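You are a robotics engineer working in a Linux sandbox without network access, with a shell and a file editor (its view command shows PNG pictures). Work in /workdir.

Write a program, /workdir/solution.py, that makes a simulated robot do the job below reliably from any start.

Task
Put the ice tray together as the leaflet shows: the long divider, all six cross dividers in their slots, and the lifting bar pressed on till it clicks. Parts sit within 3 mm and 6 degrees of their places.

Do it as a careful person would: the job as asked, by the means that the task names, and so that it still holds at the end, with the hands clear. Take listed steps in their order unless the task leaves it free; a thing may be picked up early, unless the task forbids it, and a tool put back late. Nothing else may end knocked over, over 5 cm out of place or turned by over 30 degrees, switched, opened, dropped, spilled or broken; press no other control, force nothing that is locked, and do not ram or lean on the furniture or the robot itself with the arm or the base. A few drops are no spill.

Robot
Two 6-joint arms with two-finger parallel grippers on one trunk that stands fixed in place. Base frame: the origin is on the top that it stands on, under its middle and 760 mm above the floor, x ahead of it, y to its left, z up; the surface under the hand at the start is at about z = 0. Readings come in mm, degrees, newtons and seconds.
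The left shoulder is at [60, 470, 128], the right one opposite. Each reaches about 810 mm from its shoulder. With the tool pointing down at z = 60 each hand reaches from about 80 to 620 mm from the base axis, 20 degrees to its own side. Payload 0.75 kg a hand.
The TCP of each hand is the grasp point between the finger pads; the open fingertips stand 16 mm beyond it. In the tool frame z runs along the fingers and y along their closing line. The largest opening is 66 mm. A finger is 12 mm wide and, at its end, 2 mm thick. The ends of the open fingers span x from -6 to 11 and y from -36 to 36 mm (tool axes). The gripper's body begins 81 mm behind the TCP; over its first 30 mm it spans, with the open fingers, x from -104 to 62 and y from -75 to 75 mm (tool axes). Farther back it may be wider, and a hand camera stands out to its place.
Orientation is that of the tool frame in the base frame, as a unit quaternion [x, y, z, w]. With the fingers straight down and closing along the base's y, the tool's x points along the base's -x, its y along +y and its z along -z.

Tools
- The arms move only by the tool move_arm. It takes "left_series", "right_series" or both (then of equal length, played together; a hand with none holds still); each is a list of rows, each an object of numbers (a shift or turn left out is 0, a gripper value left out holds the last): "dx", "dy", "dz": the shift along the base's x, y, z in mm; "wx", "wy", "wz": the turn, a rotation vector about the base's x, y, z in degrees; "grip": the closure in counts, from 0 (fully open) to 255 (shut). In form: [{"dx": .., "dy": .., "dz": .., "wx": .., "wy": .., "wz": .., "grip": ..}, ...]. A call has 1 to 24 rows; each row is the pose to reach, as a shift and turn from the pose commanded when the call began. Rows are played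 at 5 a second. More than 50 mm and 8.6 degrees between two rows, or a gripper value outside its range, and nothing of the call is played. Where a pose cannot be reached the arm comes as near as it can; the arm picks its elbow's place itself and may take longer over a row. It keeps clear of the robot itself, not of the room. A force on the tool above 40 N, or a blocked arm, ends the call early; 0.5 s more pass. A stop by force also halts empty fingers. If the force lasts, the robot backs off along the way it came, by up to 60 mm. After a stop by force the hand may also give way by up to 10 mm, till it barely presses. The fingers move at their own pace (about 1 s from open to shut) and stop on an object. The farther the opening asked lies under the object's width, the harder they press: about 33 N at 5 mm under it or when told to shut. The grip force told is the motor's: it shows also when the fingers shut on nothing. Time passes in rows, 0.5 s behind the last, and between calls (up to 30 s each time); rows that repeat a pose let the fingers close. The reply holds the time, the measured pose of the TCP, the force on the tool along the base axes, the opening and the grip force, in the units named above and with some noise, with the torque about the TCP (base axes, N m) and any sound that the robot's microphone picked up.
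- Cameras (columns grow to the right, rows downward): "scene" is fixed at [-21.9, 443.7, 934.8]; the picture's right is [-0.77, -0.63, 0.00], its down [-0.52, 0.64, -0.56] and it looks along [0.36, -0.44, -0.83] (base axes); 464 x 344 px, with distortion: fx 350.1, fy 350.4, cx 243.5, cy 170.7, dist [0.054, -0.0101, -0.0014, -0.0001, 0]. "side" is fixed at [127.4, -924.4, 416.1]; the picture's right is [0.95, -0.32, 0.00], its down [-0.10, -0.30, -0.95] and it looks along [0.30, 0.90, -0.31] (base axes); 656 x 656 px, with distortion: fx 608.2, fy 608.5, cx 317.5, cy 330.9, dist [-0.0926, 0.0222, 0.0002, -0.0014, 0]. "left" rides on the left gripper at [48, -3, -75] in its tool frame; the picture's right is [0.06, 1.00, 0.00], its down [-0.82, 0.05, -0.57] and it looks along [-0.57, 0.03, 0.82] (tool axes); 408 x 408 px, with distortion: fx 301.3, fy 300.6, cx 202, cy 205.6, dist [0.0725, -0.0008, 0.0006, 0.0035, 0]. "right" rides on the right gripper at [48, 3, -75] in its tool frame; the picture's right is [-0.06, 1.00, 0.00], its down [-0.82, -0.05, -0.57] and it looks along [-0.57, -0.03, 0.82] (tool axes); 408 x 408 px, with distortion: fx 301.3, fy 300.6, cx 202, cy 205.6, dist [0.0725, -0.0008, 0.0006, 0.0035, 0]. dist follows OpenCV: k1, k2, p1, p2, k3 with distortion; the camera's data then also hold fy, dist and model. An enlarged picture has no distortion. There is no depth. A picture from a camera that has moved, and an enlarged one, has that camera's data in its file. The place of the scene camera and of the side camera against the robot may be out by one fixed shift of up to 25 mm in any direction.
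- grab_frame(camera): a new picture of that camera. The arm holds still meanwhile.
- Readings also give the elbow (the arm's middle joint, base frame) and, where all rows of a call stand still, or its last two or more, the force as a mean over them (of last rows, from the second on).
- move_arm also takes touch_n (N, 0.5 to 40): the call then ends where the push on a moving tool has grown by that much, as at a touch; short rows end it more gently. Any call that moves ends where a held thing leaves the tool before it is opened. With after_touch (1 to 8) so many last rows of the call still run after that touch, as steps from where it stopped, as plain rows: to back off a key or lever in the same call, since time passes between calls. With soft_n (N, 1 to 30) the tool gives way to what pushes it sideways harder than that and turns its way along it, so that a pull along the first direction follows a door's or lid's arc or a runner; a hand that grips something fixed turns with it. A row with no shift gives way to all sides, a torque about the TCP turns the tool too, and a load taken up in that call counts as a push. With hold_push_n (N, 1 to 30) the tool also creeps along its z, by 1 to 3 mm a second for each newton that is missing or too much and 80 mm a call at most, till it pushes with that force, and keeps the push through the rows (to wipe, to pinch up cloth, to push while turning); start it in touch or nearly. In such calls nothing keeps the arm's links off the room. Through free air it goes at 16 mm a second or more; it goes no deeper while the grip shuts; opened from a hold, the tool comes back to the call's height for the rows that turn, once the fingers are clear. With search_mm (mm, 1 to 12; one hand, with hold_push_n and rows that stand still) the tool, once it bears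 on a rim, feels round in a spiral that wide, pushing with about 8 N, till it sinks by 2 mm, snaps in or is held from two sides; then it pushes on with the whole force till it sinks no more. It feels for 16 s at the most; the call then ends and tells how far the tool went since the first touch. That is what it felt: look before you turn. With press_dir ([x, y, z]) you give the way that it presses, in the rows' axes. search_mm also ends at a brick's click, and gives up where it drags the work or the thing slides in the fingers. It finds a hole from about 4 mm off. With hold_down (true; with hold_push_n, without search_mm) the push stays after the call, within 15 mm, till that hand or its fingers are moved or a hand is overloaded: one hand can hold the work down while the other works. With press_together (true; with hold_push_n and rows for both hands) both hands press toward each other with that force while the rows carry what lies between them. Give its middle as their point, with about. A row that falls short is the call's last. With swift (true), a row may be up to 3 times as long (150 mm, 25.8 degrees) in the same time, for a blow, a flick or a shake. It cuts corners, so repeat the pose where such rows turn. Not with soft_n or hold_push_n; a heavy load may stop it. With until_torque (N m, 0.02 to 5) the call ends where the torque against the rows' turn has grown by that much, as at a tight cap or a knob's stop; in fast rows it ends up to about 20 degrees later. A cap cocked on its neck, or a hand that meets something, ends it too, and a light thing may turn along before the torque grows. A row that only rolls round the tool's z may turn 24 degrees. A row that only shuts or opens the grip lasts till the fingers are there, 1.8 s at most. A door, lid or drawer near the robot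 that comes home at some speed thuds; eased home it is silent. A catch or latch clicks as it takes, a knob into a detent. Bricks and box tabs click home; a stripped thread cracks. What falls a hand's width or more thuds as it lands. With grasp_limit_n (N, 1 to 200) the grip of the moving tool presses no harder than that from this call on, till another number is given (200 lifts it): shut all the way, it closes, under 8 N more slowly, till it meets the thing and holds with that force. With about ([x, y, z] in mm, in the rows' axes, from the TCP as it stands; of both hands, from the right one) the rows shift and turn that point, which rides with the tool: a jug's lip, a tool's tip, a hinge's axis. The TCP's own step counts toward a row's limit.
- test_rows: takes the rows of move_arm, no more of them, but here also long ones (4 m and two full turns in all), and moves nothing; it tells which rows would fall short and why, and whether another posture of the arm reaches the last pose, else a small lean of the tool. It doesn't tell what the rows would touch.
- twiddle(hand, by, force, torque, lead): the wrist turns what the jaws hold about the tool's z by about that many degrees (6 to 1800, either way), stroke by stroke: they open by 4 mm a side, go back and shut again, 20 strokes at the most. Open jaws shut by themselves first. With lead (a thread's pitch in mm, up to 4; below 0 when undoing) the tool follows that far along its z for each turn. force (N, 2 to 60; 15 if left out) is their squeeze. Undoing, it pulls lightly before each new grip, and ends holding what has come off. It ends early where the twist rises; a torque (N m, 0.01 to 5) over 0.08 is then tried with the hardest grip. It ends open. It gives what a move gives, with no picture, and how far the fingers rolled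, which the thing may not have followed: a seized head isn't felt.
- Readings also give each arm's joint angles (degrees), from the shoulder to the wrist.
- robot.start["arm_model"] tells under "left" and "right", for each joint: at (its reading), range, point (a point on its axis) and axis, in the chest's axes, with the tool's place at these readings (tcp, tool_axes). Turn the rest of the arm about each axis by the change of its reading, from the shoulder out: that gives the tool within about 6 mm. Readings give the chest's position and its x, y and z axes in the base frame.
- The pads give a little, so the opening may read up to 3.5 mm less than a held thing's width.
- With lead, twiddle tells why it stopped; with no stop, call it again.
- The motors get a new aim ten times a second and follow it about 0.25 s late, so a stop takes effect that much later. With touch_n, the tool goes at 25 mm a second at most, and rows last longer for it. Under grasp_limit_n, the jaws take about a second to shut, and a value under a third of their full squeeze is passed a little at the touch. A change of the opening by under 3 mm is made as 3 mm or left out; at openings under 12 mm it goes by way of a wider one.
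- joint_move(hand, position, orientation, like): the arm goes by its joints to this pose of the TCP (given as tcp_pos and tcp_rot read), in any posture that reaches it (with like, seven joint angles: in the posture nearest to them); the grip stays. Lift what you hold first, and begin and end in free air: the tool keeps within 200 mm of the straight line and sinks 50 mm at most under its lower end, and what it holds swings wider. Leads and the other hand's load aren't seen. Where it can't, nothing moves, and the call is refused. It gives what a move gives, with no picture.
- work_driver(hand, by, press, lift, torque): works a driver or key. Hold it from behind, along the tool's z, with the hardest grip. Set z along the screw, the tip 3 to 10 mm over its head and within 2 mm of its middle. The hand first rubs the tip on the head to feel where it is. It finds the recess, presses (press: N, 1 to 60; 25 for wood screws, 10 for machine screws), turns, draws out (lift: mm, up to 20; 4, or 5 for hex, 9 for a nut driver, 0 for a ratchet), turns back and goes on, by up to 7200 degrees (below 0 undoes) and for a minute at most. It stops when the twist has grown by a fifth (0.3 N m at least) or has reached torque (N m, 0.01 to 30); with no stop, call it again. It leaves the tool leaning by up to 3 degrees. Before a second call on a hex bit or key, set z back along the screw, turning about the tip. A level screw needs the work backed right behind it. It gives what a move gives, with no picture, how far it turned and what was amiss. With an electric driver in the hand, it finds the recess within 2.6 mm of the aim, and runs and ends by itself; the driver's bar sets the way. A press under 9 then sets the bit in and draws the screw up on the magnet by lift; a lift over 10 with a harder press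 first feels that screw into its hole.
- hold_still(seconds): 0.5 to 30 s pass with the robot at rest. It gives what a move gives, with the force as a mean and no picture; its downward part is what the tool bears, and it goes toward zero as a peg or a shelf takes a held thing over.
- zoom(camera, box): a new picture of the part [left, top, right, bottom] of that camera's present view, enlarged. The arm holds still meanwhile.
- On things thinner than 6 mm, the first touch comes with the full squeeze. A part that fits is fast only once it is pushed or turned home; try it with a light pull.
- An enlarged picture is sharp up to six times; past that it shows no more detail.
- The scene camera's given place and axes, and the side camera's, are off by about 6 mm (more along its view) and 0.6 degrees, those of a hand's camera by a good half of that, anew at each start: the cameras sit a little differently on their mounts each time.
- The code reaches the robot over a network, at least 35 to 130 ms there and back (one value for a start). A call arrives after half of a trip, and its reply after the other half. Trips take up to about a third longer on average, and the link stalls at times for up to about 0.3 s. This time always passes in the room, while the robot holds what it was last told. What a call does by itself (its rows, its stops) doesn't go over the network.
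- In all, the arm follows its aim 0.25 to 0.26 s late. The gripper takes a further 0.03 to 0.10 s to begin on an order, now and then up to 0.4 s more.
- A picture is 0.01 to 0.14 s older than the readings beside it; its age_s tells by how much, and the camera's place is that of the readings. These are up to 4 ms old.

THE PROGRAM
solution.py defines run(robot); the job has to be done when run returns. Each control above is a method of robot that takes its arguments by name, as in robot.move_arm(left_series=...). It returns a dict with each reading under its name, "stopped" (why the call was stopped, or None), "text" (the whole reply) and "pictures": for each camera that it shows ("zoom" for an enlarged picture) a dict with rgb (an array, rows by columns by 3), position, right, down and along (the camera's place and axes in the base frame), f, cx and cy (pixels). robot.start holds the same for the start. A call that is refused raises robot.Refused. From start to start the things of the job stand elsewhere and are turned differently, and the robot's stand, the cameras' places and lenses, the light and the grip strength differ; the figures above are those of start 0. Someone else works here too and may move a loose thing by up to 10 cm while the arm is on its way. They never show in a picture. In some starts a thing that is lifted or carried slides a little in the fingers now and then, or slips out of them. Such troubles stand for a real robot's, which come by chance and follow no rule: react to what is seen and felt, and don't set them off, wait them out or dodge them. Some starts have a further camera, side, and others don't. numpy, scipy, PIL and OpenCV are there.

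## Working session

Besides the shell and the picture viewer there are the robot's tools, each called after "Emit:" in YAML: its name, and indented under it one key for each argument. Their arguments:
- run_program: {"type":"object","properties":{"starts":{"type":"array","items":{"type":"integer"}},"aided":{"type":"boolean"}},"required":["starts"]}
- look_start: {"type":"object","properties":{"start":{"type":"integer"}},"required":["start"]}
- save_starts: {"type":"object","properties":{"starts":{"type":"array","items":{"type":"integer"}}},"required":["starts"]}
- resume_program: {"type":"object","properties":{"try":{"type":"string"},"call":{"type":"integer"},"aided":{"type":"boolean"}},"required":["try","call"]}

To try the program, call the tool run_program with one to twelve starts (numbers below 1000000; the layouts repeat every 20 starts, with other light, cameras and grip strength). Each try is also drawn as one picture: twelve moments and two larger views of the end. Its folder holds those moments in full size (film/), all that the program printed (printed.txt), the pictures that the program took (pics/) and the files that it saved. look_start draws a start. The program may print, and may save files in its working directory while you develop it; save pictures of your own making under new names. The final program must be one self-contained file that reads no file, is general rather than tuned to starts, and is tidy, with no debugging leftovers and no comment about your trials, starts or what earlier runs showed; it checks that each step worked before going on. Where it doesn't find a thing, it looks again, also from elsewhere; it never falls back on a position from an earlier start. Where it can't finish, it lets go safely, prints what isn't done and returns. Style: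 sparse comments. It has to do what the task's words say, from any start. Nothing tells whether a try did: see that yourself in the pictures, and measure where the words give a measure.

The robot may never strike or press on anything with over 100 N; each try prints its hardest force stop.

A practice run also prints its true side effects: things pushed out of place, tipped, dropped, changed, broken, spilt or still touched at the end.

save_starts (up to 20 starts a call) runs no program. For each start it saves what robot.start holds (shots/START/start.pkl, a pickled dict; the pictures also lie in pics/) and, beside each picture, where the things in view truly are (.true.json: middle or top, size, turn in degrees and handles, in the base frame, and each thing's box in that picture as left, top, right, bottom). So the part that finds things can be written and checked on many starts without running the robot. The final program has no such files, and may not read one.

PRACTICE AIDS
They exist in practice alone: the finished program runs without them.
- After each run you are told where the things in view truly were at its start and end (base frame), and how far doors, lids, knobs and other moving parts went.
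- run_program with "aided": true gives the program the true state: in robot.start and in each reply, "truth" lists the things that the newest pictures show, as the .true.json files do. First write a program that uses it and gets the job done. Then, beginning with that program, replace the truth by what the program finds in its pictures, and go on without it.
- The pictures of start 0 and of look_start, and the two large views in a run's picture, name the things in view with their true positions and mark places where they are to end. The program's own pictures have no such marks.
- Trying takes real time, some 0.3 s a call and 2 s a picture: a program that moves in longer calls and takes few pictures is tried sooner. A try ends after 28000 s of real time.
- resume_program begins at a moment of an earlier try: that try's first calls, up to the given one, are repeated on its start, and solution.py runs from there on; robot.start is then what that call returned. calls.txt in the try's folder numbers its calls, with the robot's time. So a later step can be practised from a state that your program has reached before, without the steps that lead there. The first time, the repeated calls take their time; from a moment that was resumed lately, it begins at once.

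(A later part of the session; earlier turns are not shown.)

Emit:
run_program:
  starts: [44,51,54,55,57]

```text
start 44: the program ran to its end; ended at 1576 s after 890 calls; force stops 0; side effects: none; picture: runs/024_start44/film.png
truly, at the start (base frame, mm): ice tray middle [331.0, -7.0, 18.0], turned -59.0 degrees; long divider middle [331.0, -294.0, 31.0], turned -89.0 degrees; cross divider middle [308.0, 355.0, 34.0], turned 0.0 degrees; cross divider middle [308.0, 317.0, 34.0], turned 0.0 degrees; cross divider middle [308.0, 279.0, 34.0], turned 0.0 degrees; cross divider middle [308.0, 241.0, 34.0], turned 0.0 degrees; cross divider middle [308.0, 203.0, 34.0], turned 0.0 degrees; cross divider middle [308.0, 165.0, 34.0], turned 0.0 degrees; lifting bar middle [271.0, -295.0, 34.0], turned -89.0 degrees; nutcracker lever middle [667.0, 412.0, 200.0], turned to 100.0 degrees (shut 0.0, open 100.0); crisper box middle [475.0, 556.0, 86.0], turned -90.0 degrees; divider rack middle [308.0, 260.0, 11.0], turned -90.0 degrees; nutcracker middle [527.0, 412.0, 29.0], turned -90.0 degrees; drying board middle [301.0, -294.0, 11.0], turned -89.0 degrees; coffee mill crank middle [650.0, -14.0, 237.0], turned to 0.0 degrees (shut 0.0, open 360.0); ice tray leaflet middle [634.0, -233.0, 133.0], turned -97.0 degrees
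truly, at the end (base frame, mm): ice tray middle [339.0, -9.0, 18.0], turned -59.0 degrees; long divider middle [339.0, -9.0, 25.0], turned 121.0 degrees; cross divider middle [296.0, 64.0, 28.0], turned 31.0 degrees; cross divider middle [313.0, 35.0, 28.0], turned 31.0 degrees; cross divider middle [331.0, 6.0, 28.0], turned -149.0 degrees; cross divider middle [348.0, -23.0, 28.0], turned -149.0 degrees; cross divider middle [365.0, -53.0, 28.0], turned -149.0 degrees; cross divider middle [383.0, -82.0, 28.0], turned 31.0 degrees; lifting bar middle [339.0, -9.0, 50.0], turned -59.0 degrees; divider rack middle [308.0, 263.0, 11.0], turned -90.0 degrees; drying board middle [295.0, -295.0, 11.0], turned -88.0 degrees; nutcracker lever middle [667.0, 412.0, 200.0], turned to 100.0 degrees (shut 0.0, open 100.0); nutcracker middle [527.0, 412.0, 29.0], turned -90.0 degrees; coffee mill crank middle [650.0, -14.0, 237.0], turned to 0.0 degrees (shut 0.0, open 360.0); crisper box middle [475.0, 556.0, 86.0], turned -90.0 degrees; ice tray leaflet middle [634.0, -233.0, 133.0], turned -97.0 degrees
truly, parts that move: nutcracker lever turns from 0 (shut) to 100 (open) degrees: 100 at the start, 100 to 100 on the way, 100 at the end; coffee mill crank turns from 0 (shut) to 360 (open) degrees: 0 at the start, 0 to 0 on the way, 0 at the end
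Trying again: the right arm was stopped (injected drop).
Trying again: the long divider is out of reach.
Trying again: the right hand did not get the grip it meant.
Trying again: the long divider is not where it was.
Trying again: the long divider is not where it was.
Trying again: the long divider is not where it was.
Trying again: the right hand did not get the grip it meant.
Trying again: the left arm was stopped (injected drop).
Trying again: the left hand met something.
Trying again: the left arm was stopped (stopped in row 16 (left hand): the held thing left the tool; the commanded pose is now the measured one).
Trying again: the left arm was stopped (injected drop).
Trying again: the left arm was stopped (injected drop).
The ice tray is assembled.

start 51: the program ran to its end; ended at 823 s after 491 calls; force stops 4, the hardest at 60 N; side effects: ice rack is still touched; ice cross3 is still touched; ice rack does not stay where it was left; picture: runs/024_start51/film.png
truly, at the start (base frame, mm): ice tray middle [327.0, 18.0, 18.0], turned -23.0 degrees; long divider middle [328.0, -332.0, 31.0], turned -90.0 degrees; cross divider middle [293.0, 350.0, 34.0], turned 2.0 degrees; cross divider middle [295.0, 312.0, 34.0], turned 2.0 degrees; cross divider middle [296.0, 275.0, 34.0], turned 2.0 degrees; cross divider middle [297.0, 237.0, 34.0], turned 2.0 degrees; cross divider middle [298.0, 199.0, 34.0], turned 2.0 degrees; cross divider middle [299.0, 161.0, 34.0], turned 2.0 degrees; lifting bar middle [282.0, -388.0, 28.0], turned -95.0 degrees; coffee mill crank middle [650.0, -14.0, 237.0], turned to 0.0 degrees (shut 0.0, open 360.0); divider rack middle [296.0, 256.0, 11.0], turned -88.0 degrees; drying board middle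 [298.0, -332.0, 11.0], turned -90.0 degrees; ice tray leaflet middle [648.0, -358.0, 133.0], turned -91.0 degrees
truly, at the end (base frame, mm): ice tray middle [254.0, 20.0, 18.0], turned -23.0 degrees; long divider middle [254.0, 20.0, 25.0], turned 157.0 degrees; cross divider middle [406.0, 83.0, 66.0], turned 122.0 degrees; cross divider middle [345.0, 116.0, 21.0], turned 118.0 degrees; cross divider middle [274.0, 129.0, 6.0], turned -135.0 degrees; cross divider middle [245.0, 66.0, 85.0], turned 0.0 degrees; cross divider middle [301.0, 0.0, 28.0], turned -113.0 degrees; cross divider middle [332.0, -13.0, 28.0], turned 67.0 degrees; lifting bar middle [280.0, -388.0, 28.0], turned -96.0 degrees; divider rack middle [306.0, 3.0, 75.0], turned 167.0 degrees; drying board middle [298.0, -332.0, 11.0], turned -90.0 degrees; coffee mill crank middle [650.0, -14.0, 237.0], turned to 0.0 degrees (shut 0.0, open 360.0); ice tray leaflet middle [648.0, -358.0, 133.0], turned -91.0 degrees; folded white t-shirt middle [271.0, -370.0, -174.0], turned -89.0 degrees
truly, parts that move: coffee mill crank turns from 0 (shut) to 360 (open) degrees: 0 at the start, 0 to 0 on the way, 0 at the end; nutcracker lever turns from 0 (shut) to 100 (open) degrees: 100 at the start, 100 to 100 on the way, 100 at the end
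Trying again: the right arm was stopped (injected drop).
Trying again: the left arm was stopped (injected drop).
Trying again: the tray is not where it was.
Trying again: the tray is not to be seen.
Trying again: the tray is not to be seen.
Trying again: the tray is not to be seen.
Trying again: the tray is not to be seen.
Trying again: the tray is not to be seen.
Trying again: the tray is not to be seen.
Could not assemble the tray: the tray is not to be seen.
Trying again: the left arm was stopped (stopped in row 10 (left hand): the force on the tool passed its limit at 60 N (the readings are from after the stop); the commanded pose is now the measured one).
Trying again: the left arm was stopped (stopped in row 11 (left hand): the force on the tool passed its limit at 45 N (the readings are from after the stop); the commanded pose is now the measured one).
Trying again: the left arm was stopped (stopped in row 11 (left hand): the force on the tool passed its limit at 50 N (the readings are from after the stop); the commanded pose is now the measured one).
Could not clear the hands: the left arm was stopped (stopped in row 11 (left hand): the force on the tool passed its limit at 48 N (the readings are from after the stop); the commanded pose is now the measured one).
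Not done: cross divider 3, cross divider 4, cross divider 5, cross divider 6, lifting bar.

start 54: the program ran to its end; ended at 1546 s after 824 calls; force stops 0; side effects: none; picture: runs/024_start54/film.png
truly, at the start (base frame, mm): ice tray middle [334.0, 9.0, 18.0], turned 157.0 degrees; long divider middle [338.0, -310.0, 31.0], turned -90.0 degrees; cross divider middle [298.0, 339.0, 34.0], turned 2.0 degrees; cross divider middle [300.0, 301.0, 34.0], turned 2.0 degrees; cross divider middle [302.0, 263.0, 34.0], turned 2.0 degrees; cross divider middle [303.0, 225.0, 34.0], turned 2.0 degrees; cross divider middle [305.0, 187.0, 34.0], turned 2.0 degrees; cross divider middle [306.0, 149.0, 34.0], turned 2.0 degrees; lifting bar middle [263.0, -359.0, 28.0], turned 102.0 degrees; divider rack middle [302.0, 244.0, 11.0], turned -88.0 degrees; coffee mill crank middle [650.0, -14.0, 237.0], turned to 0.0 degrees (shut 0.0, open 360.0); drying board middle [308.0, -310.0, 11.0], turned -90.0 degrees; ice tray leaflet middle [630.0, -336.0, 133.0], turned -83.0 degrees; nutcracker lever middle [667.0, 412.0, 200.0], turned to 100.0 degrees (shut 0.0, open 100.0)
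truly, at the end (base frame, mm): ice tray middle [242.0, 17.0, 18.0], turned 160.0 degrees; long divider middle [242.0, 18.0, 25.0], turned 160.0 degrees; cross divider middle [162.0, 46.0, 28.0], turned 70.0 degrees; cross divider middle [194.0, 35.0, 28.0], turned 70.0 degrees; cross divider middle [185.0, 265.0, 2.0], turned 140.0 degrees; cross divider middle [258.0, 12.0, 28.0], turned 70.0 degrees; cross divider middle [290.0, 0.0, 28.0], turned -110.0 degrees; cross divider middle [322.0, -11.0, 28.0], turned -110.0 degrees; lifting bar middle [242.0, 18.0, 50.0], turned 160.0 degrees; drying board middle [308.0, -310.0, 11.0], turned -90.0 degrees; divider rack middle [303.0, 240.0, 11.0], turned -87.0 degrees; ice tray leaflet middle [630.0, -336.0, 133.0], turned -83.0 degrees; coffee mill crank middle [650.0, -14.0, 237.0], turned to 0.0 degrees (shut 0.0, open 360.0); folded white t-shirt middle [271.0, -370.0, -174.0], turned -89.0 degrees
truly, parts that move: coffee mill crank turns from 0 (shut) to 360 (open) degrees: 0 at the start, 0 to 0 on the way, 0 at the end; nutcracker lever turns from 0 (shut) to 100 (open) degrees: 100 at the start, 100 to 100 on the way, 100 at the end
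Trying again: the right arm was stopped (injected drop).
Trying again: the left arm was stopped (injected drop).
Trying again: the left arm was stopped (injected drop).
Trying again: the right arm was stopped (injected drop).
Trying again: the lifting bar is not in its place.
Trying again: the lifting bar did not go home.
Trying again: the cross divider 4 is not where it was.
Trying again: the cross divider 4 is not where it was.
Trying again: the cross divider 4 is not where it was.
Trying again: the cross divider 4 is not where it was.
Trying again: the left arm cannot reach its next pose.
Trying again: the left arm cannot reach its next pose.
Trying again: the left arm cannot reach its next pose.
Could not assemble the tray: the left arm cannot reach its next pose.
Trying again: the left arm cannot reach its next pose.
Trying again: the left arm cannot reach its next pose.
Trying again: the left arm cannot reach its next pose.
Could not clear the hands: the left arm cannot reach its next pose.
Not done: cross divider 4.

start 55: the program ran to its end; ended at 971 s after 636 calls; force stops 0; side effects: none; picture: runs/024_start55/film.png
truly, at the start (base frame, mm): ice tray middle [333.0, -2.0, 18.0], turned -25.0 degrees; long divider middle [335.0, -315.0, 31.0], turned -91.0 degrees; cross divider middle [306.0, 339.0, 34.0], turned 3.0 degrees; cross divider middle [309.0, 302.0, 34.0], turned 3.0 degrees; cross divider middle [311.0, 264.0, 34.0], turned 3.0 degrees; cross divider middle [313.0, 226.0, 34.0], turned 3.0 degrees; cross divider middle [315.0, 188.0, 34.0], turned 3.0 degrees; cross divider middle [317.0, 150.0, 34.0], turned 3.0 degrees; lifting bar middle [275.0, -314.0, 34.0], turned -91.0 degrees; divider rack middle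 [312.0, 245.0, 11.0], turned -87.0 degrees; drying board middle [305.0, -314.0, 11.0], turned -91.0 degrees; coffee mill crank middle [650.0, -14.0, 237.0], turned to 0.0 degrees (shut 0.0, open 360.0); nutcracker lever middle [667.0, 412.0, 200.0], turned to 100.0 degrees (shut 0.0, open 100.0)
truly, at the end (base frame, mm): ice tray middle [343.0, 2.0, 18.0], turned -26.0 degrees; long divider middle [343.0, 2.0, 25.0], turned 154.0 degrees; cross divider middle [266.0, 38.0, 28.0], turned 64.0 degrees; cross divider middle [297.0, 23.0, 28.0], turned 64.0 degrees; cross divider middle [327.0, 9.0, 28.0], turned -116.0 degrees; cross divider middle [358.0, -6.0, 28.0], turned 65.0 degrees; cross divider middle [389.0, -21.0, 28.0], turned -116.0 degrees; cross divider middle [420.0, -35.0, 28.0], turned -115.0 degrees; lifting bar middle [343.0, 2.0, 50.0], turned 154.0 degrees; divider rack middle [312.0, 246.0, 11.0], turned -87.0 degrees; drying board middle [305.0, -314.0, 11.0], turned -91.0 degrees; ice tray leaflet middle [621.0, -333.0, 133.0], turned -79.0 degrees; coffee mill crank middle [650.0, -14.0, 237.0], turned to 0.0 degrees (shut 0.0, open 360.0); nutcracker middle [527.0, 412.0, 29.0], turned -90.0 degrees; crisper box middle [475.0, 556.0, 86.0], turned -90.0 degrees; nutcracker lever middle [667.0, 412.0, 200.0], turned to 100.0 degrees (shut 0.0, open 100.0)
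truly, parts that move: coffee mill crank turns from 0 (shut) to 360 (open) degrees: 0 at the start, 0 to 0 on the way, 0 at the end; nutcracker lever turns from 0 (shut) to 100 (open) degrees: 100 at the start, 100 to 100 on the way, 100 at the end
Trying again: the right arm was stopped (injected drop).
Trying again: the left arm was stopped (injected drop).
Trying again: the left arm was stopped (injected drop).
Trying again: the right arm was stopped (injected drop).
The ice tray is assembled.

start 57: the program ran to its end; ended at 1125 s after 674 calls; force stops 0; side effects: none; picture: runs/024_start57/film.png
truly, at the start (base frame, mm): ice tray middle [341.0, -11.0, 18.0], turned 87.0 degrees; long divider middle [329.0, -310.0, 31.0], turned -88.0 degrees; cross divider middle [308.0, 355.0, 34.0], turned 0.0 degrees; cross divider middle [308.0, 317.0, 34.0], turned 0.0 degrees; cross divider middle [308.0, 279.0, 34.0], turned 0.0 degrees; cross divider middle [308.0, 241.0, 34.0], turned 0.0 degrees; cross divider middle [308.0, 203.0, 34.0], turned 0.0 degrees; cross divider middle [308.0, 165.0, 34.0], turned 0.0 degrees; lifting bar middle [269.0, -312.0, 34.0], turned -88.0 degrees; divider rack middle [308.0, 260.0, 11.0], turned -90.0 degrees; coffee mill crank middle [650.0, -14.0, 237.0], turned to 0.0 degrees (shut 0.0, open 360.0); nutcracker lever middle [667.0, 412.0, 200.0], turned to 100.0 degrees (shut 0.0, open 100.0); drying board middle [299.0, -311.0, 11.0], turned -88.0 degrees; nutcracker middle [527.0, 412.0, 29.0], turned -90.0 degrees; crisper box middle [475.0, 556.0, 86.0], turned -90.0 degrees; ice tray leaflet middle [624.0, -281.0, 133.0], turned -98.0 degrees
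truly, at the end (base frame, mm): ice tray middle [249.0, -26.0, 18.0], turned 19.0 degrees; long divider middle [249.0, -26.0, 25.0], turned -161.0 degrees; cross divider middle [330.0, 1.0, 28.0], turned 109.0 degrees; cross divider middle [298.0, -10.0, 28.0], turned 109.0 degrees; cross divider middle [265.0, -20.0, 28.0], turned -71.0 degrees; cross divider middle [233.0, -32.0, 28.0], turned -71.0 degrees; cross divider middle [201.0, -43.0, 28.0], turned -71.0 degrees; cross divider middle [169.0, -54.0, 28.0], turned -71.0 degrees; lifting bar middle [184.0, 183.0, 18.0], turned 90.0 degrees; divider rack middle [308.0, 257.0, 11.0], turned -90.0 degrees; drying board middle [299.0, -311.0, 11.0], turned -89.0 degrees; coffee mill crank middle [650.0, -14.0, 237.0], turned to 0.0 degrees (shut 0.0, open 360.0); nutcracker middle [527.0, 412.0, 29.0], turned -90.0 degrees; nutcracker lever middle [667.0, 412.0, 200.0], turned to 100.0 degrees (shut 0.0, open 100.0); crisper box middle [475.0, 556.0, 86.0], turned -90.0 degrees
truly, parts that move: coffee mill crank turns from 0 (shut) to 360 (open) degrees: 0 at the start, 0 to 0 on the way, 0 at the end; nutcracker lever turns from 0 (shut) to 100 (open) degrees: 100 at the start, 100 to 100 on the way, 100 at the end
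Trying again: the right arm was stopped (injected drop).
Trying again: the left arm was stopped (injected drop).
Trying again: the left arm was stopped (injected drop).
Trying again: the right arm was stopped (injected drop).
Trying again: the lifting bar caught on its way in.
Trying again: the lifting bar caught on its way in.
Trying again: the lifting bar caught on its way in.
Trying again: the lifting bar caught on its way in.
Trying again: the lifting bar caught on its way in.
Trying again: the lifting bar caught on its way in.
Could not assemble the tray: the lifting bar caught on its way in.
Not done: lifting bar.
```

```bash
cd /workdir/runs/024_start51 && grep -n -v " m[0-9][0-9][0-9] " log.txt | sed -n 1,400p | cut -c1-220 | awk '/INJECT drop/{c++} c>=2' | head -90
```

```text
131:[170 265.1] INJECT drop at [314.1  73.9 136.4]
132:[171 270.6] STOPPED move_arm injected drop
133:[171 270.6] TROUBLE the left arm was stopped (injected drop)
134:[171 270.6] > withdraw
135:[175 276.8] > recover cross divider 1 
137:[176 276.8] > find rack 
141:[179 281.9] > locate cross divider 1
148:[186 299.6] inspect [np.float64(0.08), np.float64(0.03), np.float64(0.07)] (array([327.1, -12.9,   1.6]), array([ 0.,  0., 10.]))
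156:[191 314.6] inspect [np.float64(0.44), np.float64(0.49), np.float64(0.66), np.float64(0.48), np.float64(0.65)] (array([331.9, 129.2,  16.2]), array([-9.8, -2.2, -0.4]))
157:[191 314.6] > pick cross divider 1
158:[191 314.6] grasp ('left', 1, array([ 29.8, -14.5,  23.9]), 2.4, array([ 58.,  27.,  92., -12.,  78., -18.])) ('left', 1, array([-36.2, -14.5,  23.9]), 3.0, array([ 60.,  39.,  74., -11.,  83., -17.])) ('left', 1, ar
166:[203 338.1] at grasp [-0.4 -1.5  0.6 -0.1  0.1 -0.1]
167:[205 340.9] gap 47.2 47.7 33.4
169:[208 343.7] in hand [-0.5 -1.  -0.8  0.3 -1.6  1.3]
170:[208 343.7] > hand_over cross divider 1
172:[210 348.8] in hand [-0.7 -0.8 -0.9  0.5 -1.5  1.1]
176:[220 362.3] at grasp [ 1.4 -0.6  0.5 -0.1  0.1 -0.1]
177:[222 364.4] gap 2.4 3.0 33.0
179:[226 371.4] in hand [ 3.1 -0.  -0.3  0.  -1.2 -0.1]
180:[226 371.4] > insert cross divider 1
185:[232 382.5] error [ 3.7  3.3 61.5  0.3 -2.6  0.9] [ 3.4 -0.  -0.6 -0.  -1.6 -0.1]
190:[239 390.5] error [-0.9 -1.1 41.   0.   0.3  0.1] [ 3.2 -0.  -0.4  0.  -1.4 -0.1]
195:[243 394.9] error [-0.5  0.6 40.  -0.1  0.2  0.2] [ 3.1 -0.  -0.5  0.  -1.4 -0.1]
200:[247 403.0] error [-0.1  0.  14.3 -0.2  0.4  0.6] [ 3.6 -0.1 -0.8 -0.  -1.5 -0.1]
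205:[250 406.4] error [ 0.7  0.3  0.1 -0.1  0.3  0.2] [ 3.6 -0.2 -0.8 -0.2 -1.4 -0.1]
206:[250 406.4] > release cross divider 1
211:[255 413.1] seated (True, array([ 0.4,  0. , -0.1, -1. ,  0. ,  0. ]))
212:[255 413.1] > pick cross divider 2
213:[255 413.1] grasp ('left', 0, array([16. , -0. , 41.7]), 13.4, array([ 52.,   9., 115.,  -3.,  56.,  51.])) ('left', 0, array([-16. ,   0. ,  41.7]), 13.4, array([  49.,   12.,  110.,   -4.,   58., -132.]))
222:[268 439.9] at grasp [-0.3 -0.1 -0.5  0.  -0.  -0.3]
223:[270 442.6] gap 2.0 3.0 33.0
225:[273 445.5] in hand [ 0.2 -0.2  1.2 -0.1  0.  -0.1]
226:[273 445.5] > insert cross divider 2
231:[281 456.1] error [ 4.3 -3.  59.4 -0.4  0.3  0.7] [ 0.2 -0.1  1.3  0.1  0.1 -0.2]
236:[288 463.9] error [-0.1  1.7 38.7  0.2  0.1  0.3] [ 0.1  0.   1.1  0.2  0.2 -0.2]
241:[295 471.0] error [-0.8  1.  40.2  0.  -0.  -0.1] [ 0.   0.   1.   0.2  0.1 -0.2]
246:[300 475.7] error [ 0.3  0.3 40.6  0.  -0.   0.2] [ 0.1  0.   1.1  0.2  0.2 -0.2]
252:[304 483.9] error [-0.3  0.8 19.3 -0.1 -0.   0.1] [ 0.1 -0.   1.   0.1  0.1 -0.1]
258:[307 488.1] error [ 0.3 -0.6 -0.3 -0.1  0.2  0.1] [-0.2  0.   0.9  0.3  0.2 -0.1]
259:[307 488.1] > release cross divider 2
264:[312 493.9] seated (True, array([-0.2, -0.2,  0.1, -0.3,  0.5, -0. ]))
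265:[312 493.9] > pick cross divider 3
266:[312 493.9] grasp ('left', 0, array([16. , -0. , 41.7]), 13.4, array([ 48.,   4., 122.,  -4.,  55.,  47.])) ('left', 0, array([-16. ,   0. ,  41.7]), 13.4, array([  44.,    7.,  117.,   -4.,   56., -137.]))
278:[322 516.8] at grasp [-1.7 -0.2 -0.2 -0.1 -0.1 -0.2]
279:[324 518.8] gap 2.4 3.0 33.0
281:[327 521.7] in hand [ 1.   0.2  0.5  0.7 -0.1 -0.1]
282:[327 521.7] > insert cross divider 3
283:[329 528.2] FORCE left [-1.3  2.1 18.5] [282.9  39.7 108.5]
284:[330 529.2] FORCE left [-0.7 -0.7 18.3] [282.8  39.4 108.4]
289:[335 532.3] TROUBLE the tray is not where it was
290:[335 532.3] > withdraw
291:[336 538.7] > recover cross divider 3 
294:[338 543.8] > find tray 
301:[356 571.9] TROUBLE the tray is not to be seen
302:[356 571.9] > withdraw
303:[357 576.6] > recover cross divider 3 
306:[358 576.6] > find tray 
314:[376 608.6] TROUBLE the tray is not to be seen
315:[376 608.6] > withdraw
316:[377 613.4] > recover cross divider 3 
319:[378 613.4] > find tray 
326:[396 644.0] TROUBLE the tray is not to be seen
327:[396 644.0] > withdraw
328:[397 648.7] > recover cross divider 3 
331:[398 648.7] > find tray 
338:[416 680.5] TROUBLE the tray is not to be seen
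339:[416 680.5] > withdraw
340:[417 685.3] > recover cross divider 3 
343:[418 685.3] > find tray 
351:[436 717.8] TROUBLE the tray is not to be seen
352:[436 717.8] > withdraw
353:[437 722.6] > recover cross divider 3 
356:[438 722.6] > find tray 
363:[456 753.6] TROUBLE the tray is not to be seen
364:[456 753.6] > withdraw
365:[457 758.4] > recover cross divider 3 
368:[458 758.4] > find tray 
375:[476 789.4] TROUBLE the tray is not to be seen
376:[476 789.4] > withdraw
377:[477 794.2] > set_down cross divider 3
378:[479 800.7] STOPPED move_arm stopped in row 10 (left hand): the force on the tool passed its limit at 60 N (the readings are from after the stop); the commanded pose is now the measured one
379:[479 800.7] TROUBLE the left arm was stopped (stopped in row 10 (left hand): the force on the tool passed its limit at 60 N (the readings are from after the stop); the commanded pose is now the measured one)
380:[479 800.7] > withdraw
381:[481 803.6] > withdraw
382:[481 803.6] > set_down cross divider 3
383:[483 808.1] STOPPED move_arm stopped in row 11 (left hand): the force on the tool passed its limit at 45 N (the readings are from after the stop); the commanded pose is now the measured one
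384:[483 808.1] TROUBLE the left arm was stopped (stopped in row 11 (left hand): the force on the tool passed its limit at 45 N (the readings are from after the stop); the commanded pose is now the measured one)
385:[483 808.1] > withdraw
386:[485 811.5] > withdraw
387:[485 811.5] > set_down cross divider 3
```

View /workdir/runs/024_start51/film.png

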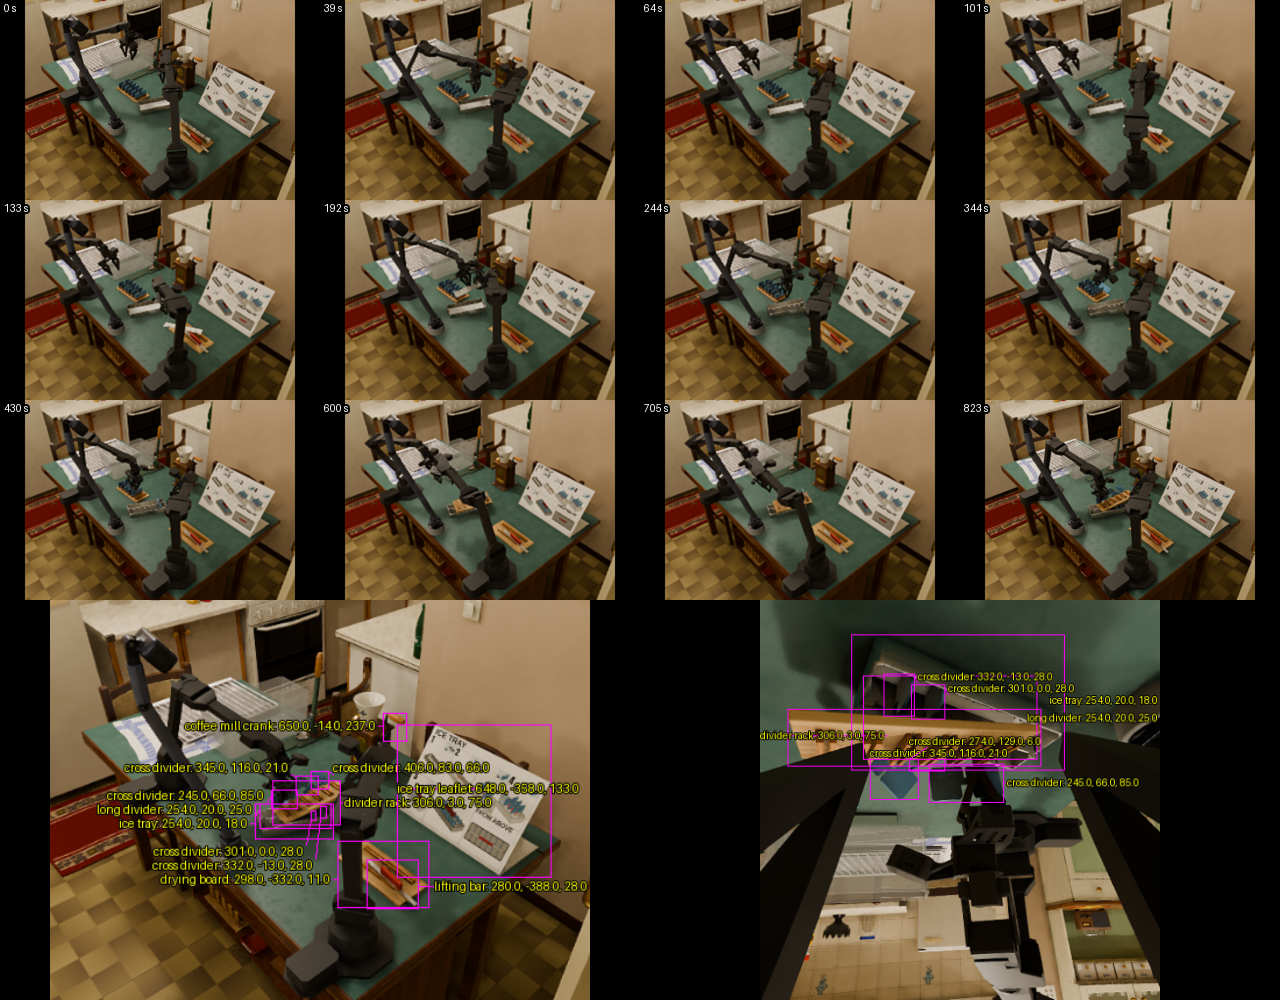

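```bash
cd /workdir/runs/024_start51 && sed -n 265,293p log.txt | cut -c1-220; ls pics | wc -l; ls pics | head -5; grep -n "" calls.txt | sed -n 322,336p | cut -c1-260
```

```text
[312 493.9] > pick cross divider 3
[312 493.9] grasp ('left', 0, array([16. , -0. , 41.7]), 13.4, array([ 48.,   4., 122.,  -4.,  55.,  47.])) ('left', 0, array([-16. ,   0. ,  41.7]), 13.4, array([  44.,    7.,  117.,   -4.,   56., -137.]))
[315 501.4] m177 L rack     q=0.54 d=[10.  -3.8  1.5 -1.  -1.   0.3] s=[2.7 2.5 2.  0.4 0.4 0.5] t=0.9
[315 501.4] m178 L rack     Wq=0.60 d=[ 9.8 -3.9  1.5 -1.  -0.8  0.3] s=[2.7 2.5 2.  0.4 0.4 0.5] t=1.4
[315 501.4] m179 L cross di q=0.79 d=[ 1.1 -2.5  1.9 -3.3  0.1 -0.1] s=[1.5 0.3 0.5 1.5 0.2 0.3] t=0.2
[317 506.2] m180 L rack     q=0.52 d=[ 2.1 -1.5 -1.7 -0.4  0.   0.2] s=[0.8 0.8 0.6 0.2 0.1 0.3] t=0.8
[317 506.2] m181 L rack     Wq=0.54 d=[ 2.3 -1.5 -1.9 -0.4 -0.1  0.2] s=[0.8 0.8 0.6 0.2 0.1 0.3] t=1.3
[317 506.2] m182 L cross di q=0.61 d=[ 0.4 -2.1  1.8 -2.2 -0.   0.1] s=[0.4 0.2 0.4 0.1 0.1 0.2] t=0.3
[317 506.2] m183 L cross di Wq=0.81 d=[ 1.4 -2.2  2.7 -2.3 -0.9  0.1] s=[0.4 0.2 0.4 0.1 0.1 0.2] t=0.1
[319 509.9] m184 L rack     q=0.56 d=[ 0.5  0.2 -0.8 -0.2 -0.1 -0.1] s=[0.6 0.6 0.4 0.1 0.1 0.2] t=0.8
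[319 509.9] m185 L rack     Wq=0.56 d=[ 0.2  0.3 -0.5 -0.2  0.1 -0.1] s=[0.6 0.6 0.4 0.1 0.1 0.2] t=1.7
[319 509.9] m186 L cross di q=0.58 d=[-0.3 -2.1 -0.5 -2.3  0.4 -0. ] s=[0.6 0.3 0.6 0.1 0.5 0.2] t=0.2
[319 509.9] m187 L cross di Wq=0.76 d=[-0.6 -2.3 -0.6 -2.6  0.7 -0.1] s=[0.6 0.3 0.6 0.1 0.5 0.2] t=0.4
[322 516.8] at grasp [-1.7 -0.2 -0.2 -0.1 -0.1 -0.2]
[324 518.8] gap 2.4 3.0 33.0
[327 521.7] m188 L cross di q=0.81 d=[-0.3  0.2 -0.4  0.8 -0.2 -0.1] s=[2.2 0.4 3.1 0.4 1.9 0.4] t=0.3
[327 521.7] in hand [ 1.   0.2  0.5  0.7 -0.1 -0.1]
[327 521.7] > insert cross divider 3
[329 528.2] FORCE left [-1.3  2.1 18.5] [282.9  39.7 108.5]
[330 529.2] FORCE left [-0.7 -0.7 18.3] [282.8  39.4 108.4]
[335 532.3] m189 R tray     q=0.16 d=[ 0.1 -0.3 -1.4  0.1 -0.1  0.5] s=[0.7 0.7 0.2 0.1 0.  0.2] t=0.8
[335 532.3] m190 R tray     Wq=0.17 d=[ 0.3 -0.5 -1.6  0.1 -0.1  0.6] s=[0.7 0.7 0.2 0.1 0.  0.2] t=1.4
[335 532.3] m191 L tray     q=0.06 d=[-3.4 -1.3  1.3  0.1  0.4  0.7] s=[3.1 3.1 2.9 0.4 0.4 0.6] t=0.9
[335 532.3] m192 L tray     Wq=0.08 d=[17.3 12.5  4.8  0.4 -0.3  0.5] s=[3.1 3.1 2.9 0.4 0.4 0.6] t=1.6
[335 532.3] TROUBLE the tray is not where it was
[335 532.3] > withdraw
[336 538.7] > recover cross divider 3 
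[337 538.7] m193 R tray     q=0.17 d=[ 0.3 -0.3 -1.2  0.1  0.4 -0.1] s=[1.  1.  0.2 0.1 0.  0.4] t=0.8
[337 538.7] m194 R tray     Wq=0.18 d=[ 0.3 -0.4 -1.2  0.   0.3 -0.1] s=[1.  1.  0.2 0.1 0.  0.4] t=1.2
306
000_left.json
000_left.png
000_right.json
000_right.png
000_scene.json
322:322 516.8 s move_arm
323:323 517.8 s move_arm
324:324 518.8 s move_arm
325:325 520.3 s move_arm
326:326 521.7 s move_arm
327:327 521.8 s zoom
328:328 526.7 s move_arm
329:329 528.2 s move_arm
330:330 529.2 s move_arm
331:331 530.2 s move_arm
332:332 531.2 s move_arm
333:333 532.3 s move_arm
334:334 532.4 s zoom
335:335 532.5 s zoom
336:336 538.7 s move_arm
```

```bash
cd /workdir/runs/024_start54 && grep -n -v " m[0-9][0-9][0-9] " log.txt | cut -c1-200 | awk '/INJECT drop/{c++} c>=3' | grep -v "error\|at grasp" | head -120
```

```text
339:[365 575.5] INJECT drop at [211.3  52.5 138.5]
340:[366 581.3] STOPPED move_arm injected drop
341:[366 581.3] TROUBLE the left arm was stopped (injected drop)
342:[366 581.3] > withdraw
343:[370 587.5] > recover cross divider 5 
345:[371 587.5] > find rack 
347:[374 592.8] > locate cross divider 5
354:[381 607.0] inspect [np.float64(0.75), np.float64(0.78), np.float64(0.78)] (array([205.3,  22.7,  22.2]), array([0.8, 2.3, 9.7]))
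355:[381 607.0] > pick cross divider 5
356:[381 607.0] grasp ('left', 0, array([16. , -0. , 41.7]), 5.7, array([ 68.,  21.,  94.,  12.,  57., 138.])) ('left', 0, array([-16. ,   0. ,  41.7]), 10.6, array([ 65.,  18., 101.,  13.,  54., -45.
364:[395 634.0] gap 2.2 3.0 32.8
366:[398 636.8] in hand [-0.  -0.1  0.9 -0.2 -0.3  0.1]
367:[398 636.8] > insert cross divider 5
388:[412 655.0] > release cross divider 5
393:[417 660.8] seated (True, array([ 0.7,  0.4,  0.1, -0.1, -1.3, -0.4]))
394:[417 660.8] > pick cross divider 6
395:[417 660.8] grasp ('left', 0, array([-16. ,   0. ,  41.7]), 17.5, array([  27.,   -2.,  128.,    1.,   56., -147.])) ('left', 0, array([16. , -0. , 41.7]), 17.5, array([ 31.,  -6., 134.,   1.,  55
403:[430 684.1] gap 1.9 3.0 33.1
405:[433 686.9] in hand [ 5.8  0.2 -3.7  0.3 -2.  -0. ]
406:[433 686.9] > insert cross divider 6
427:[448 707.9] > release cross divider 6
432:[453 714.0] seated (True, array([ 0.9,  0.4,  0.6,  0.1, -1.5, -0.4]))
433:[453 714.0] > review
450:[457 719.8] seated (True, array([-0.4, -0. ,  0.3, -0.3,  0.4,  0.1])) (True, array([-0.3, -0.2, -0. , -1.4,  1.1, -0.2])) (True, array([-0.4, -0.1,  0. , -0.7,  1.2, -0.4])) (True, array([ 0.2,  
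451:[457 719.8] > locate lifting bar
460:[464 735.8] inspect [np.float64(0.85), np.float64(0.37), np.float64(0.53), np.float64(0.53), np.float64(0.38)] (array([ 267.7, -356.6,    9.5]), array([-0., -0., 10.]))
461:[464 735.8] > pick lifting bar
462:[464 735.8] grasp ('right', 0, array([ 3.2,  0. , 35. ]), 9.7, array([ 30., -11., 140.,  -3.,  52., -77.])) ('right', 0, array([-3.2,  0. , 35. ]), 9.7, array([ 29., -11., 140.,  -3.,  52., 102.])
470:[479 756.9] gap 10.9 12.0 33.3
472:[482 759.8] in hand [ 2.8 -0.2  0.5 -0.6 -0.9 -0.4]
473:[482 759.8] > insert lifting bar
474:[482 759.8] INJECT drop at [ 259.5 -238.4  138.4]
475:[483 764.2] STOPPED move_arm injected drop
476:[483 764.2] TROUBLE the right arm was stopped (injected drop)
477:[483 764.2] > withdraw
478:[487 771.5] > recover lifting bar 
480:[488 771.5] > find board 
483:[491 776.8] > locate lifting bar
492:[499 792.6] inspect [np.float64(0.51), np.float64(0.46), np.float64(0.87), np.float64(0.4), np.float64(0.87)] (array([ 238.4, -245.7,   12.6]), array([-9.7, -2. , -1.2]))
493:[499 792.6] > pick lifting bar
494:[499 792.6] grasp ('right', 2, array([ 61.2, -13. ,   5. ]), 7.6, array([ 66.,   7., 125., -12.,  48., -35.])) ('right', 2, array([ 54.8, -13. ,   5. ]), 7.6, array([ 65.,   6., 126., -12.,  48., 
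502:[511 813.4] gap 9.3 10 33.2
504:[514 816.2] in hand [ 1.2  0.3  0.1 -1.5  0.4 -1.9]
505:[514 816.2] > hand_over lifting bar
507:[516 821.0] in hand [ 0.8  0.3  0.1 -1.6  0.3 -1.5]
512:[529 836.7] gap 10.9 12.0 32.9
515:[534 844.7] in hand [12.1  0.3  1.8  0.6  0.1  0.6]
516:[534 844.7] > insert lifting bar
550:[558 885.7] > press left
551:[559 891.7] press 10 [-0.5  3.5 13.9] 1.1 
552:[560 892.7] FORCE left [-1.   4.7 23. ] [244.2  19.1  61.4]
553:[560 892.7] press 15 [-1.   4.7 23. ] 1.3 
554:[561 893.7] FORCE left [-0.9  6.5 28. ] [244.4  18.2  61.3]
555:[561 893.7] press 20 [-0.9  6.5 28. ] 1.3 
556:[562 894.7] FORCE left [-2.4  7.4 32.2] [244.6  17.4  61.1]
557:[562 894.7] press 25 [-2.4  7.4 32.2] 1.5 
558:[563 895.9] > release lifting bar
564:[568 904.1] seated (False, array([0., 0., 0., 0., 0., 0.]))
565:[568 904.1] TROUBLE the lifting bar is not in its place
566:[568 904.1] > withdraw
567:[571 917.1] > recover lifting bar 
570:[572 917.1] > find tray 
571:[573 925.5] SOUND heard: thud
588:[589 957.4] > slide_tray 
597:[602 992.1] gap 2.6 3 33.2
598:[603 993.4] behind [ 1. -1.  0.] [ 3.3 -3.9 -2.3]
603:[608 997.8] > find board 
606:[611 1010.7] > locate lifting bar
616:[619 1032.2] inspect [np.float64(0.54), np.float64(0.52), np.float64(0.47)] (array([230. ,  34.8,  38.4]), array([ 0.4,  0. , 10. ]))
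626:[623 1047.0] inspect [np.float64(0.5), np.float64(0.46), np.float64(0.38), np.float64(0.34), np.float64(0.39)] (array([226.5,  36.6,  35.4]), array([ 0.4, -0.1, 10. ]))
636:[627 1066.6] inspect [np.float64(0.37), np.float64(0.29), np.float64(0.29), np.float64(0.31), np.float64(0.34)] (array([225.3,  35.6,  34.9]), array([ 0.2,  0.1, 10. ]))
637:[627 1066.6] > pick lifting bar
638:[627 1066.6] grasp ('left', 0, array([ 3.2,  0. , 35. ]), 3.3, array([67., 26., 82.,  3., 74., 50.])) ('left', 0, array([-3.2,  0. , 35. ]), 3.3, array([  67.,   25.,   84.,    3.,   74., -129.]))
650:[640 1098.1] gap 10.9 12.0 33.0
652:[643 1100.9] in hand [ 2.  -0.7  1.2 -0.5  1.4 -0. ]
653:[643 1100.9] > insert lifting bar
700:[669 1156.6] TROUBLE the lifting bar did not go home
701:[669 1156.6] > withdraw
702:[670 1166.6] > recover lifting bar 
704:[671 1166.6] > set_down lifting bar
705:[675 1179.4] > find board 
708:[678 1184.6] > locate lifting bar
717:[686 1202.5] inspect [np.float64(0.72), np.float64(0.42), np.float64(0.59), np.float64(0.38), np.float64(0.38)] (array([178.1, 261.8,   1. ]), array([ 0.1,  0.1, 10. ]))
718:[686 1202.5] > pick lifting bar
719:[686 1202.5] grasp ('left', 0, array([-3.2,  0. , 35. ]), 22.8, array([ 59.,  -8., 140.,   2.,  50., -29.])) ('left', 0, array([ 3.2,  0. , 35. ]), 22.8, array([ 59.,  -9., 141.,   2.,  50., 150.]
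727:[699 1226.0] gap 10.9 12.0 33.2
729:[702 1228.8] in hand [ 2.6  0.5 -0.8  0.1  0.6  0.2]
730:[702 1228.8] > insert lifting bar
764:[719 1268.0] > press left
765:[720 1275.5] FORCE left [-1.4  3.  18.3] [247.8  22.9  66.4]
766:[720 1275.5] press 10 [-1.4  3.  18.3] 0.4 
767:[721 1276.5] FORCE left [-1.8  3.8 21.4] [248.6  22.   66.1]
768:[721 1276.5] press 15 [-1.8  3.8 21.4] 0.6 
769:[722 1277.5] FORCE left [-2.2  5.  22.6] [248.9  21.3  64.8]
770:[722 1277.5] SOUND heard: snap
771:[722 1277.5] press 20 [-2.2  5.  22.6] 1.9 snap
772:[723 1278.8] > release lifting bar
777:[728 1282.3] seated (True, array([-0.3, -0.4, -0.2, -0.3, -0.1, -0. ]))
778:[728 1282.3] > review
797:[732 1289.8] seated (True, array([-0.4,  0.1,  0.7, -0.7,  0.2,  0.1])) (True, array([ 0. , -0.1,  0.3, -1.5,  1.2, -0.4])) (True, array([-0. , -0.3,  0.6, -1.6,  1.1, -0.5])) (True, array([-0. , 
798:[732 1289.8] > locate cross divider 4
805:[740 1316.2] inspect [np.float64(0.15), np.float64(0.17), np.float64(0.17)] (array([230. ,  14.4,  40.7]), array([ 0.8, -0.2, 10. ]))
813:[745 1333.0] inspect [np.float64(0.4), np.float64(0.47), np.float64(0.54), np.float64(0.59), np.float64(0.58)] (array([190.5, -14.4,  34.5]), array([ 2.9,  7.7, -5.8]))
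821:[749 1348.4] inspect [np.float64(0.3), np.float64(0.42), np.float64(0.56), np.float64(0.51), np.float64(0.39)] (array([242.2,  11.8,  14.8]), array([-3.1, -8.3,  4.5]))
822:[749 1348.4] > pick cross divider 4
823:[749 1348.4] grasp ('left', 1, array([-36.2,  14.5,  23.9]), -1.2, array([ 60.,  24., 104.,  47.,  38.,   9.])) ('left', 1, array([29.8, 14.5, 23.9]), -1.6, array([ 66.,  17., 116.,  51.,  31.,   
827:[752 1356.4] TROUBLE the cross divider 4 is not where it was
828:[752 1356.4] > withdraw
829:[755 1364.9] > recover cross divider 4 
831:[756 1364.9] > find rack 
833:[759 1370.7] > locate cross divider 4
840:[767 1390.2] inspect [np.float64(0.18), np.float64(0.17), np.float64(0.21)] (array([231.1,  15.5,  38.6]), array([ 0.8, -0.7,  9.9]))
848:[772 1407.0] inspect [np.float64(0.39), np.float64(0.51), np.float64(0.59), np.float64(0.57), np.float64(0.61)] (array([199.6,  32.5,  32.3]), array([-2.3, -8.9, -3.9]))
849:[772 1407.0] > pick cross divider 4
850:[772 1407.0] grasp ('right', 1, array([ 36.2, -14.5,  23.9]), -1.8, array([ 80.,  21., 102.,  -7.,  35., -89.])) ('right', 1, array([ 29.8, -14.5,  23.9]), -1.8, array([ 79.,  21., 102.,  -6.,  35
854:[776 1418.1] TROUBLE the cross divider 4 is not where it was
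855:[776 1418.1] > withdraw
856:[779 1426.2] > recover cross divider 4 
858:[780 1426.2] > find rack 
860:[783 1432.0] > locate cross divider 4
```

```bash
cd /workdir && cat t6.py; python3 t6.py 024_start51 3 149 177 180 184 188 189; sed -n 212,226p runs/024_start51/log.txt | cut -c1-170
```

```text
import sys
exec(open('dev.py').read())
folder='runs/'+sys.argv[1]; D={d['n']:d for d in dump(folder)}
ims=[]
for n in map(int,sys.argv[3:]):
    d=D[n]; b,view,node,bodies=replay(folder,d)
    node.T=d['found']
    im=draw(view,bodies,b.scene+[x for x in bodies if x not in b.scene],k=1.25)
    cv2.putText(im,f"m{n} {d['name']} {d['q']:.2f}",(5,20),0,0.6,(0,255,255),2); ims.append(im)
grid(ims,int(sys.argv[2]))
[255 413.1] > pick cross divider 2
[255 413.1] grasp ('left', 0, array([16. , -0. , 41.7]), 13.4, array([ 52.,   9., 115.,  -3.,  56.,  51.])) ('left', 0, array([-16. ,   0. ,  41.7]), 13.4, array([  49., 
[260 423.7] m138 L rack     q=0.60 d=[ 7.7 -0.6  1.1 -0.5 -0.   0.7] s=[3.  2.9 2.  0.4 0.4 0.5] t=1.4
[260 423.7] m139 L rack     Wq=0.60 d=[ 7.7 -0.7  1.  -0.6  0.1  0.7] s=[3.  2.9 2.  0.4 0.4 0.5] t=1.8
[260 423.7] m140 L cross di q=0.72 d=[ 0.9 -3.7  1.8 -3.3 -0.1 -0.2] s=[1.5 0.4 0.5 1.5 0.2 0.3] t=0.3
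[263 430.7] m141 L rack     q=0.67 d=[-1.2 -0.4  1.2  0.  -0.5  0.1] s=[0.8 0.8 0.6 0.2 0.2 0.3] t=0.8
[263 430.7] m142 L cross di q=0.63 d=[ 0.1 -3.   0.9 -1.8 -0.2  0.1] s=[0.4 0.3 0.4 0.2 0.1 0.2] t=0.2
[265 432.9] m143 L rack     q=0.57 d=[-0.6 -0.1 -0.2 -0.2  0.6  0. ] s=[0.6 0.6 0.4 0.1 0.1 0.2] t=1.1
[265 432.9] m144 L rack     Wq=0.57 d=[-0.4 -0.1 -0.3 -0.2  0.4 -0.1] s=[0.6 0.6 0.4 0.1 0.1 0.2] t=1.6
[265 432.9] m145 L cross di q=0.67 d=[ 0.3 -2.2  0.8 -1.7 -0.1 -0. ] s=[0.3 0.2 0.3 0.1 0.1 0.1] t=0.3
[268 439.9] at grasp [-0.3 -0.1 -0.5  0.  -0.  -0.3]
[270 442.6] gap 2.0 3.0 33.0
[273 445.5] m146 L cross di q=0.83 d=[ 0.  -0.3  0.  -0.1 -0.2 -0.1] s=[2.2 0.4 3.1 0.4 1.9 0.4] t=0.3
[273 445.5] in hand [ 0.2 -0.2  1.2 -0.1  0.  -0.1]
[273 445.5] > insert cross divider 2
```

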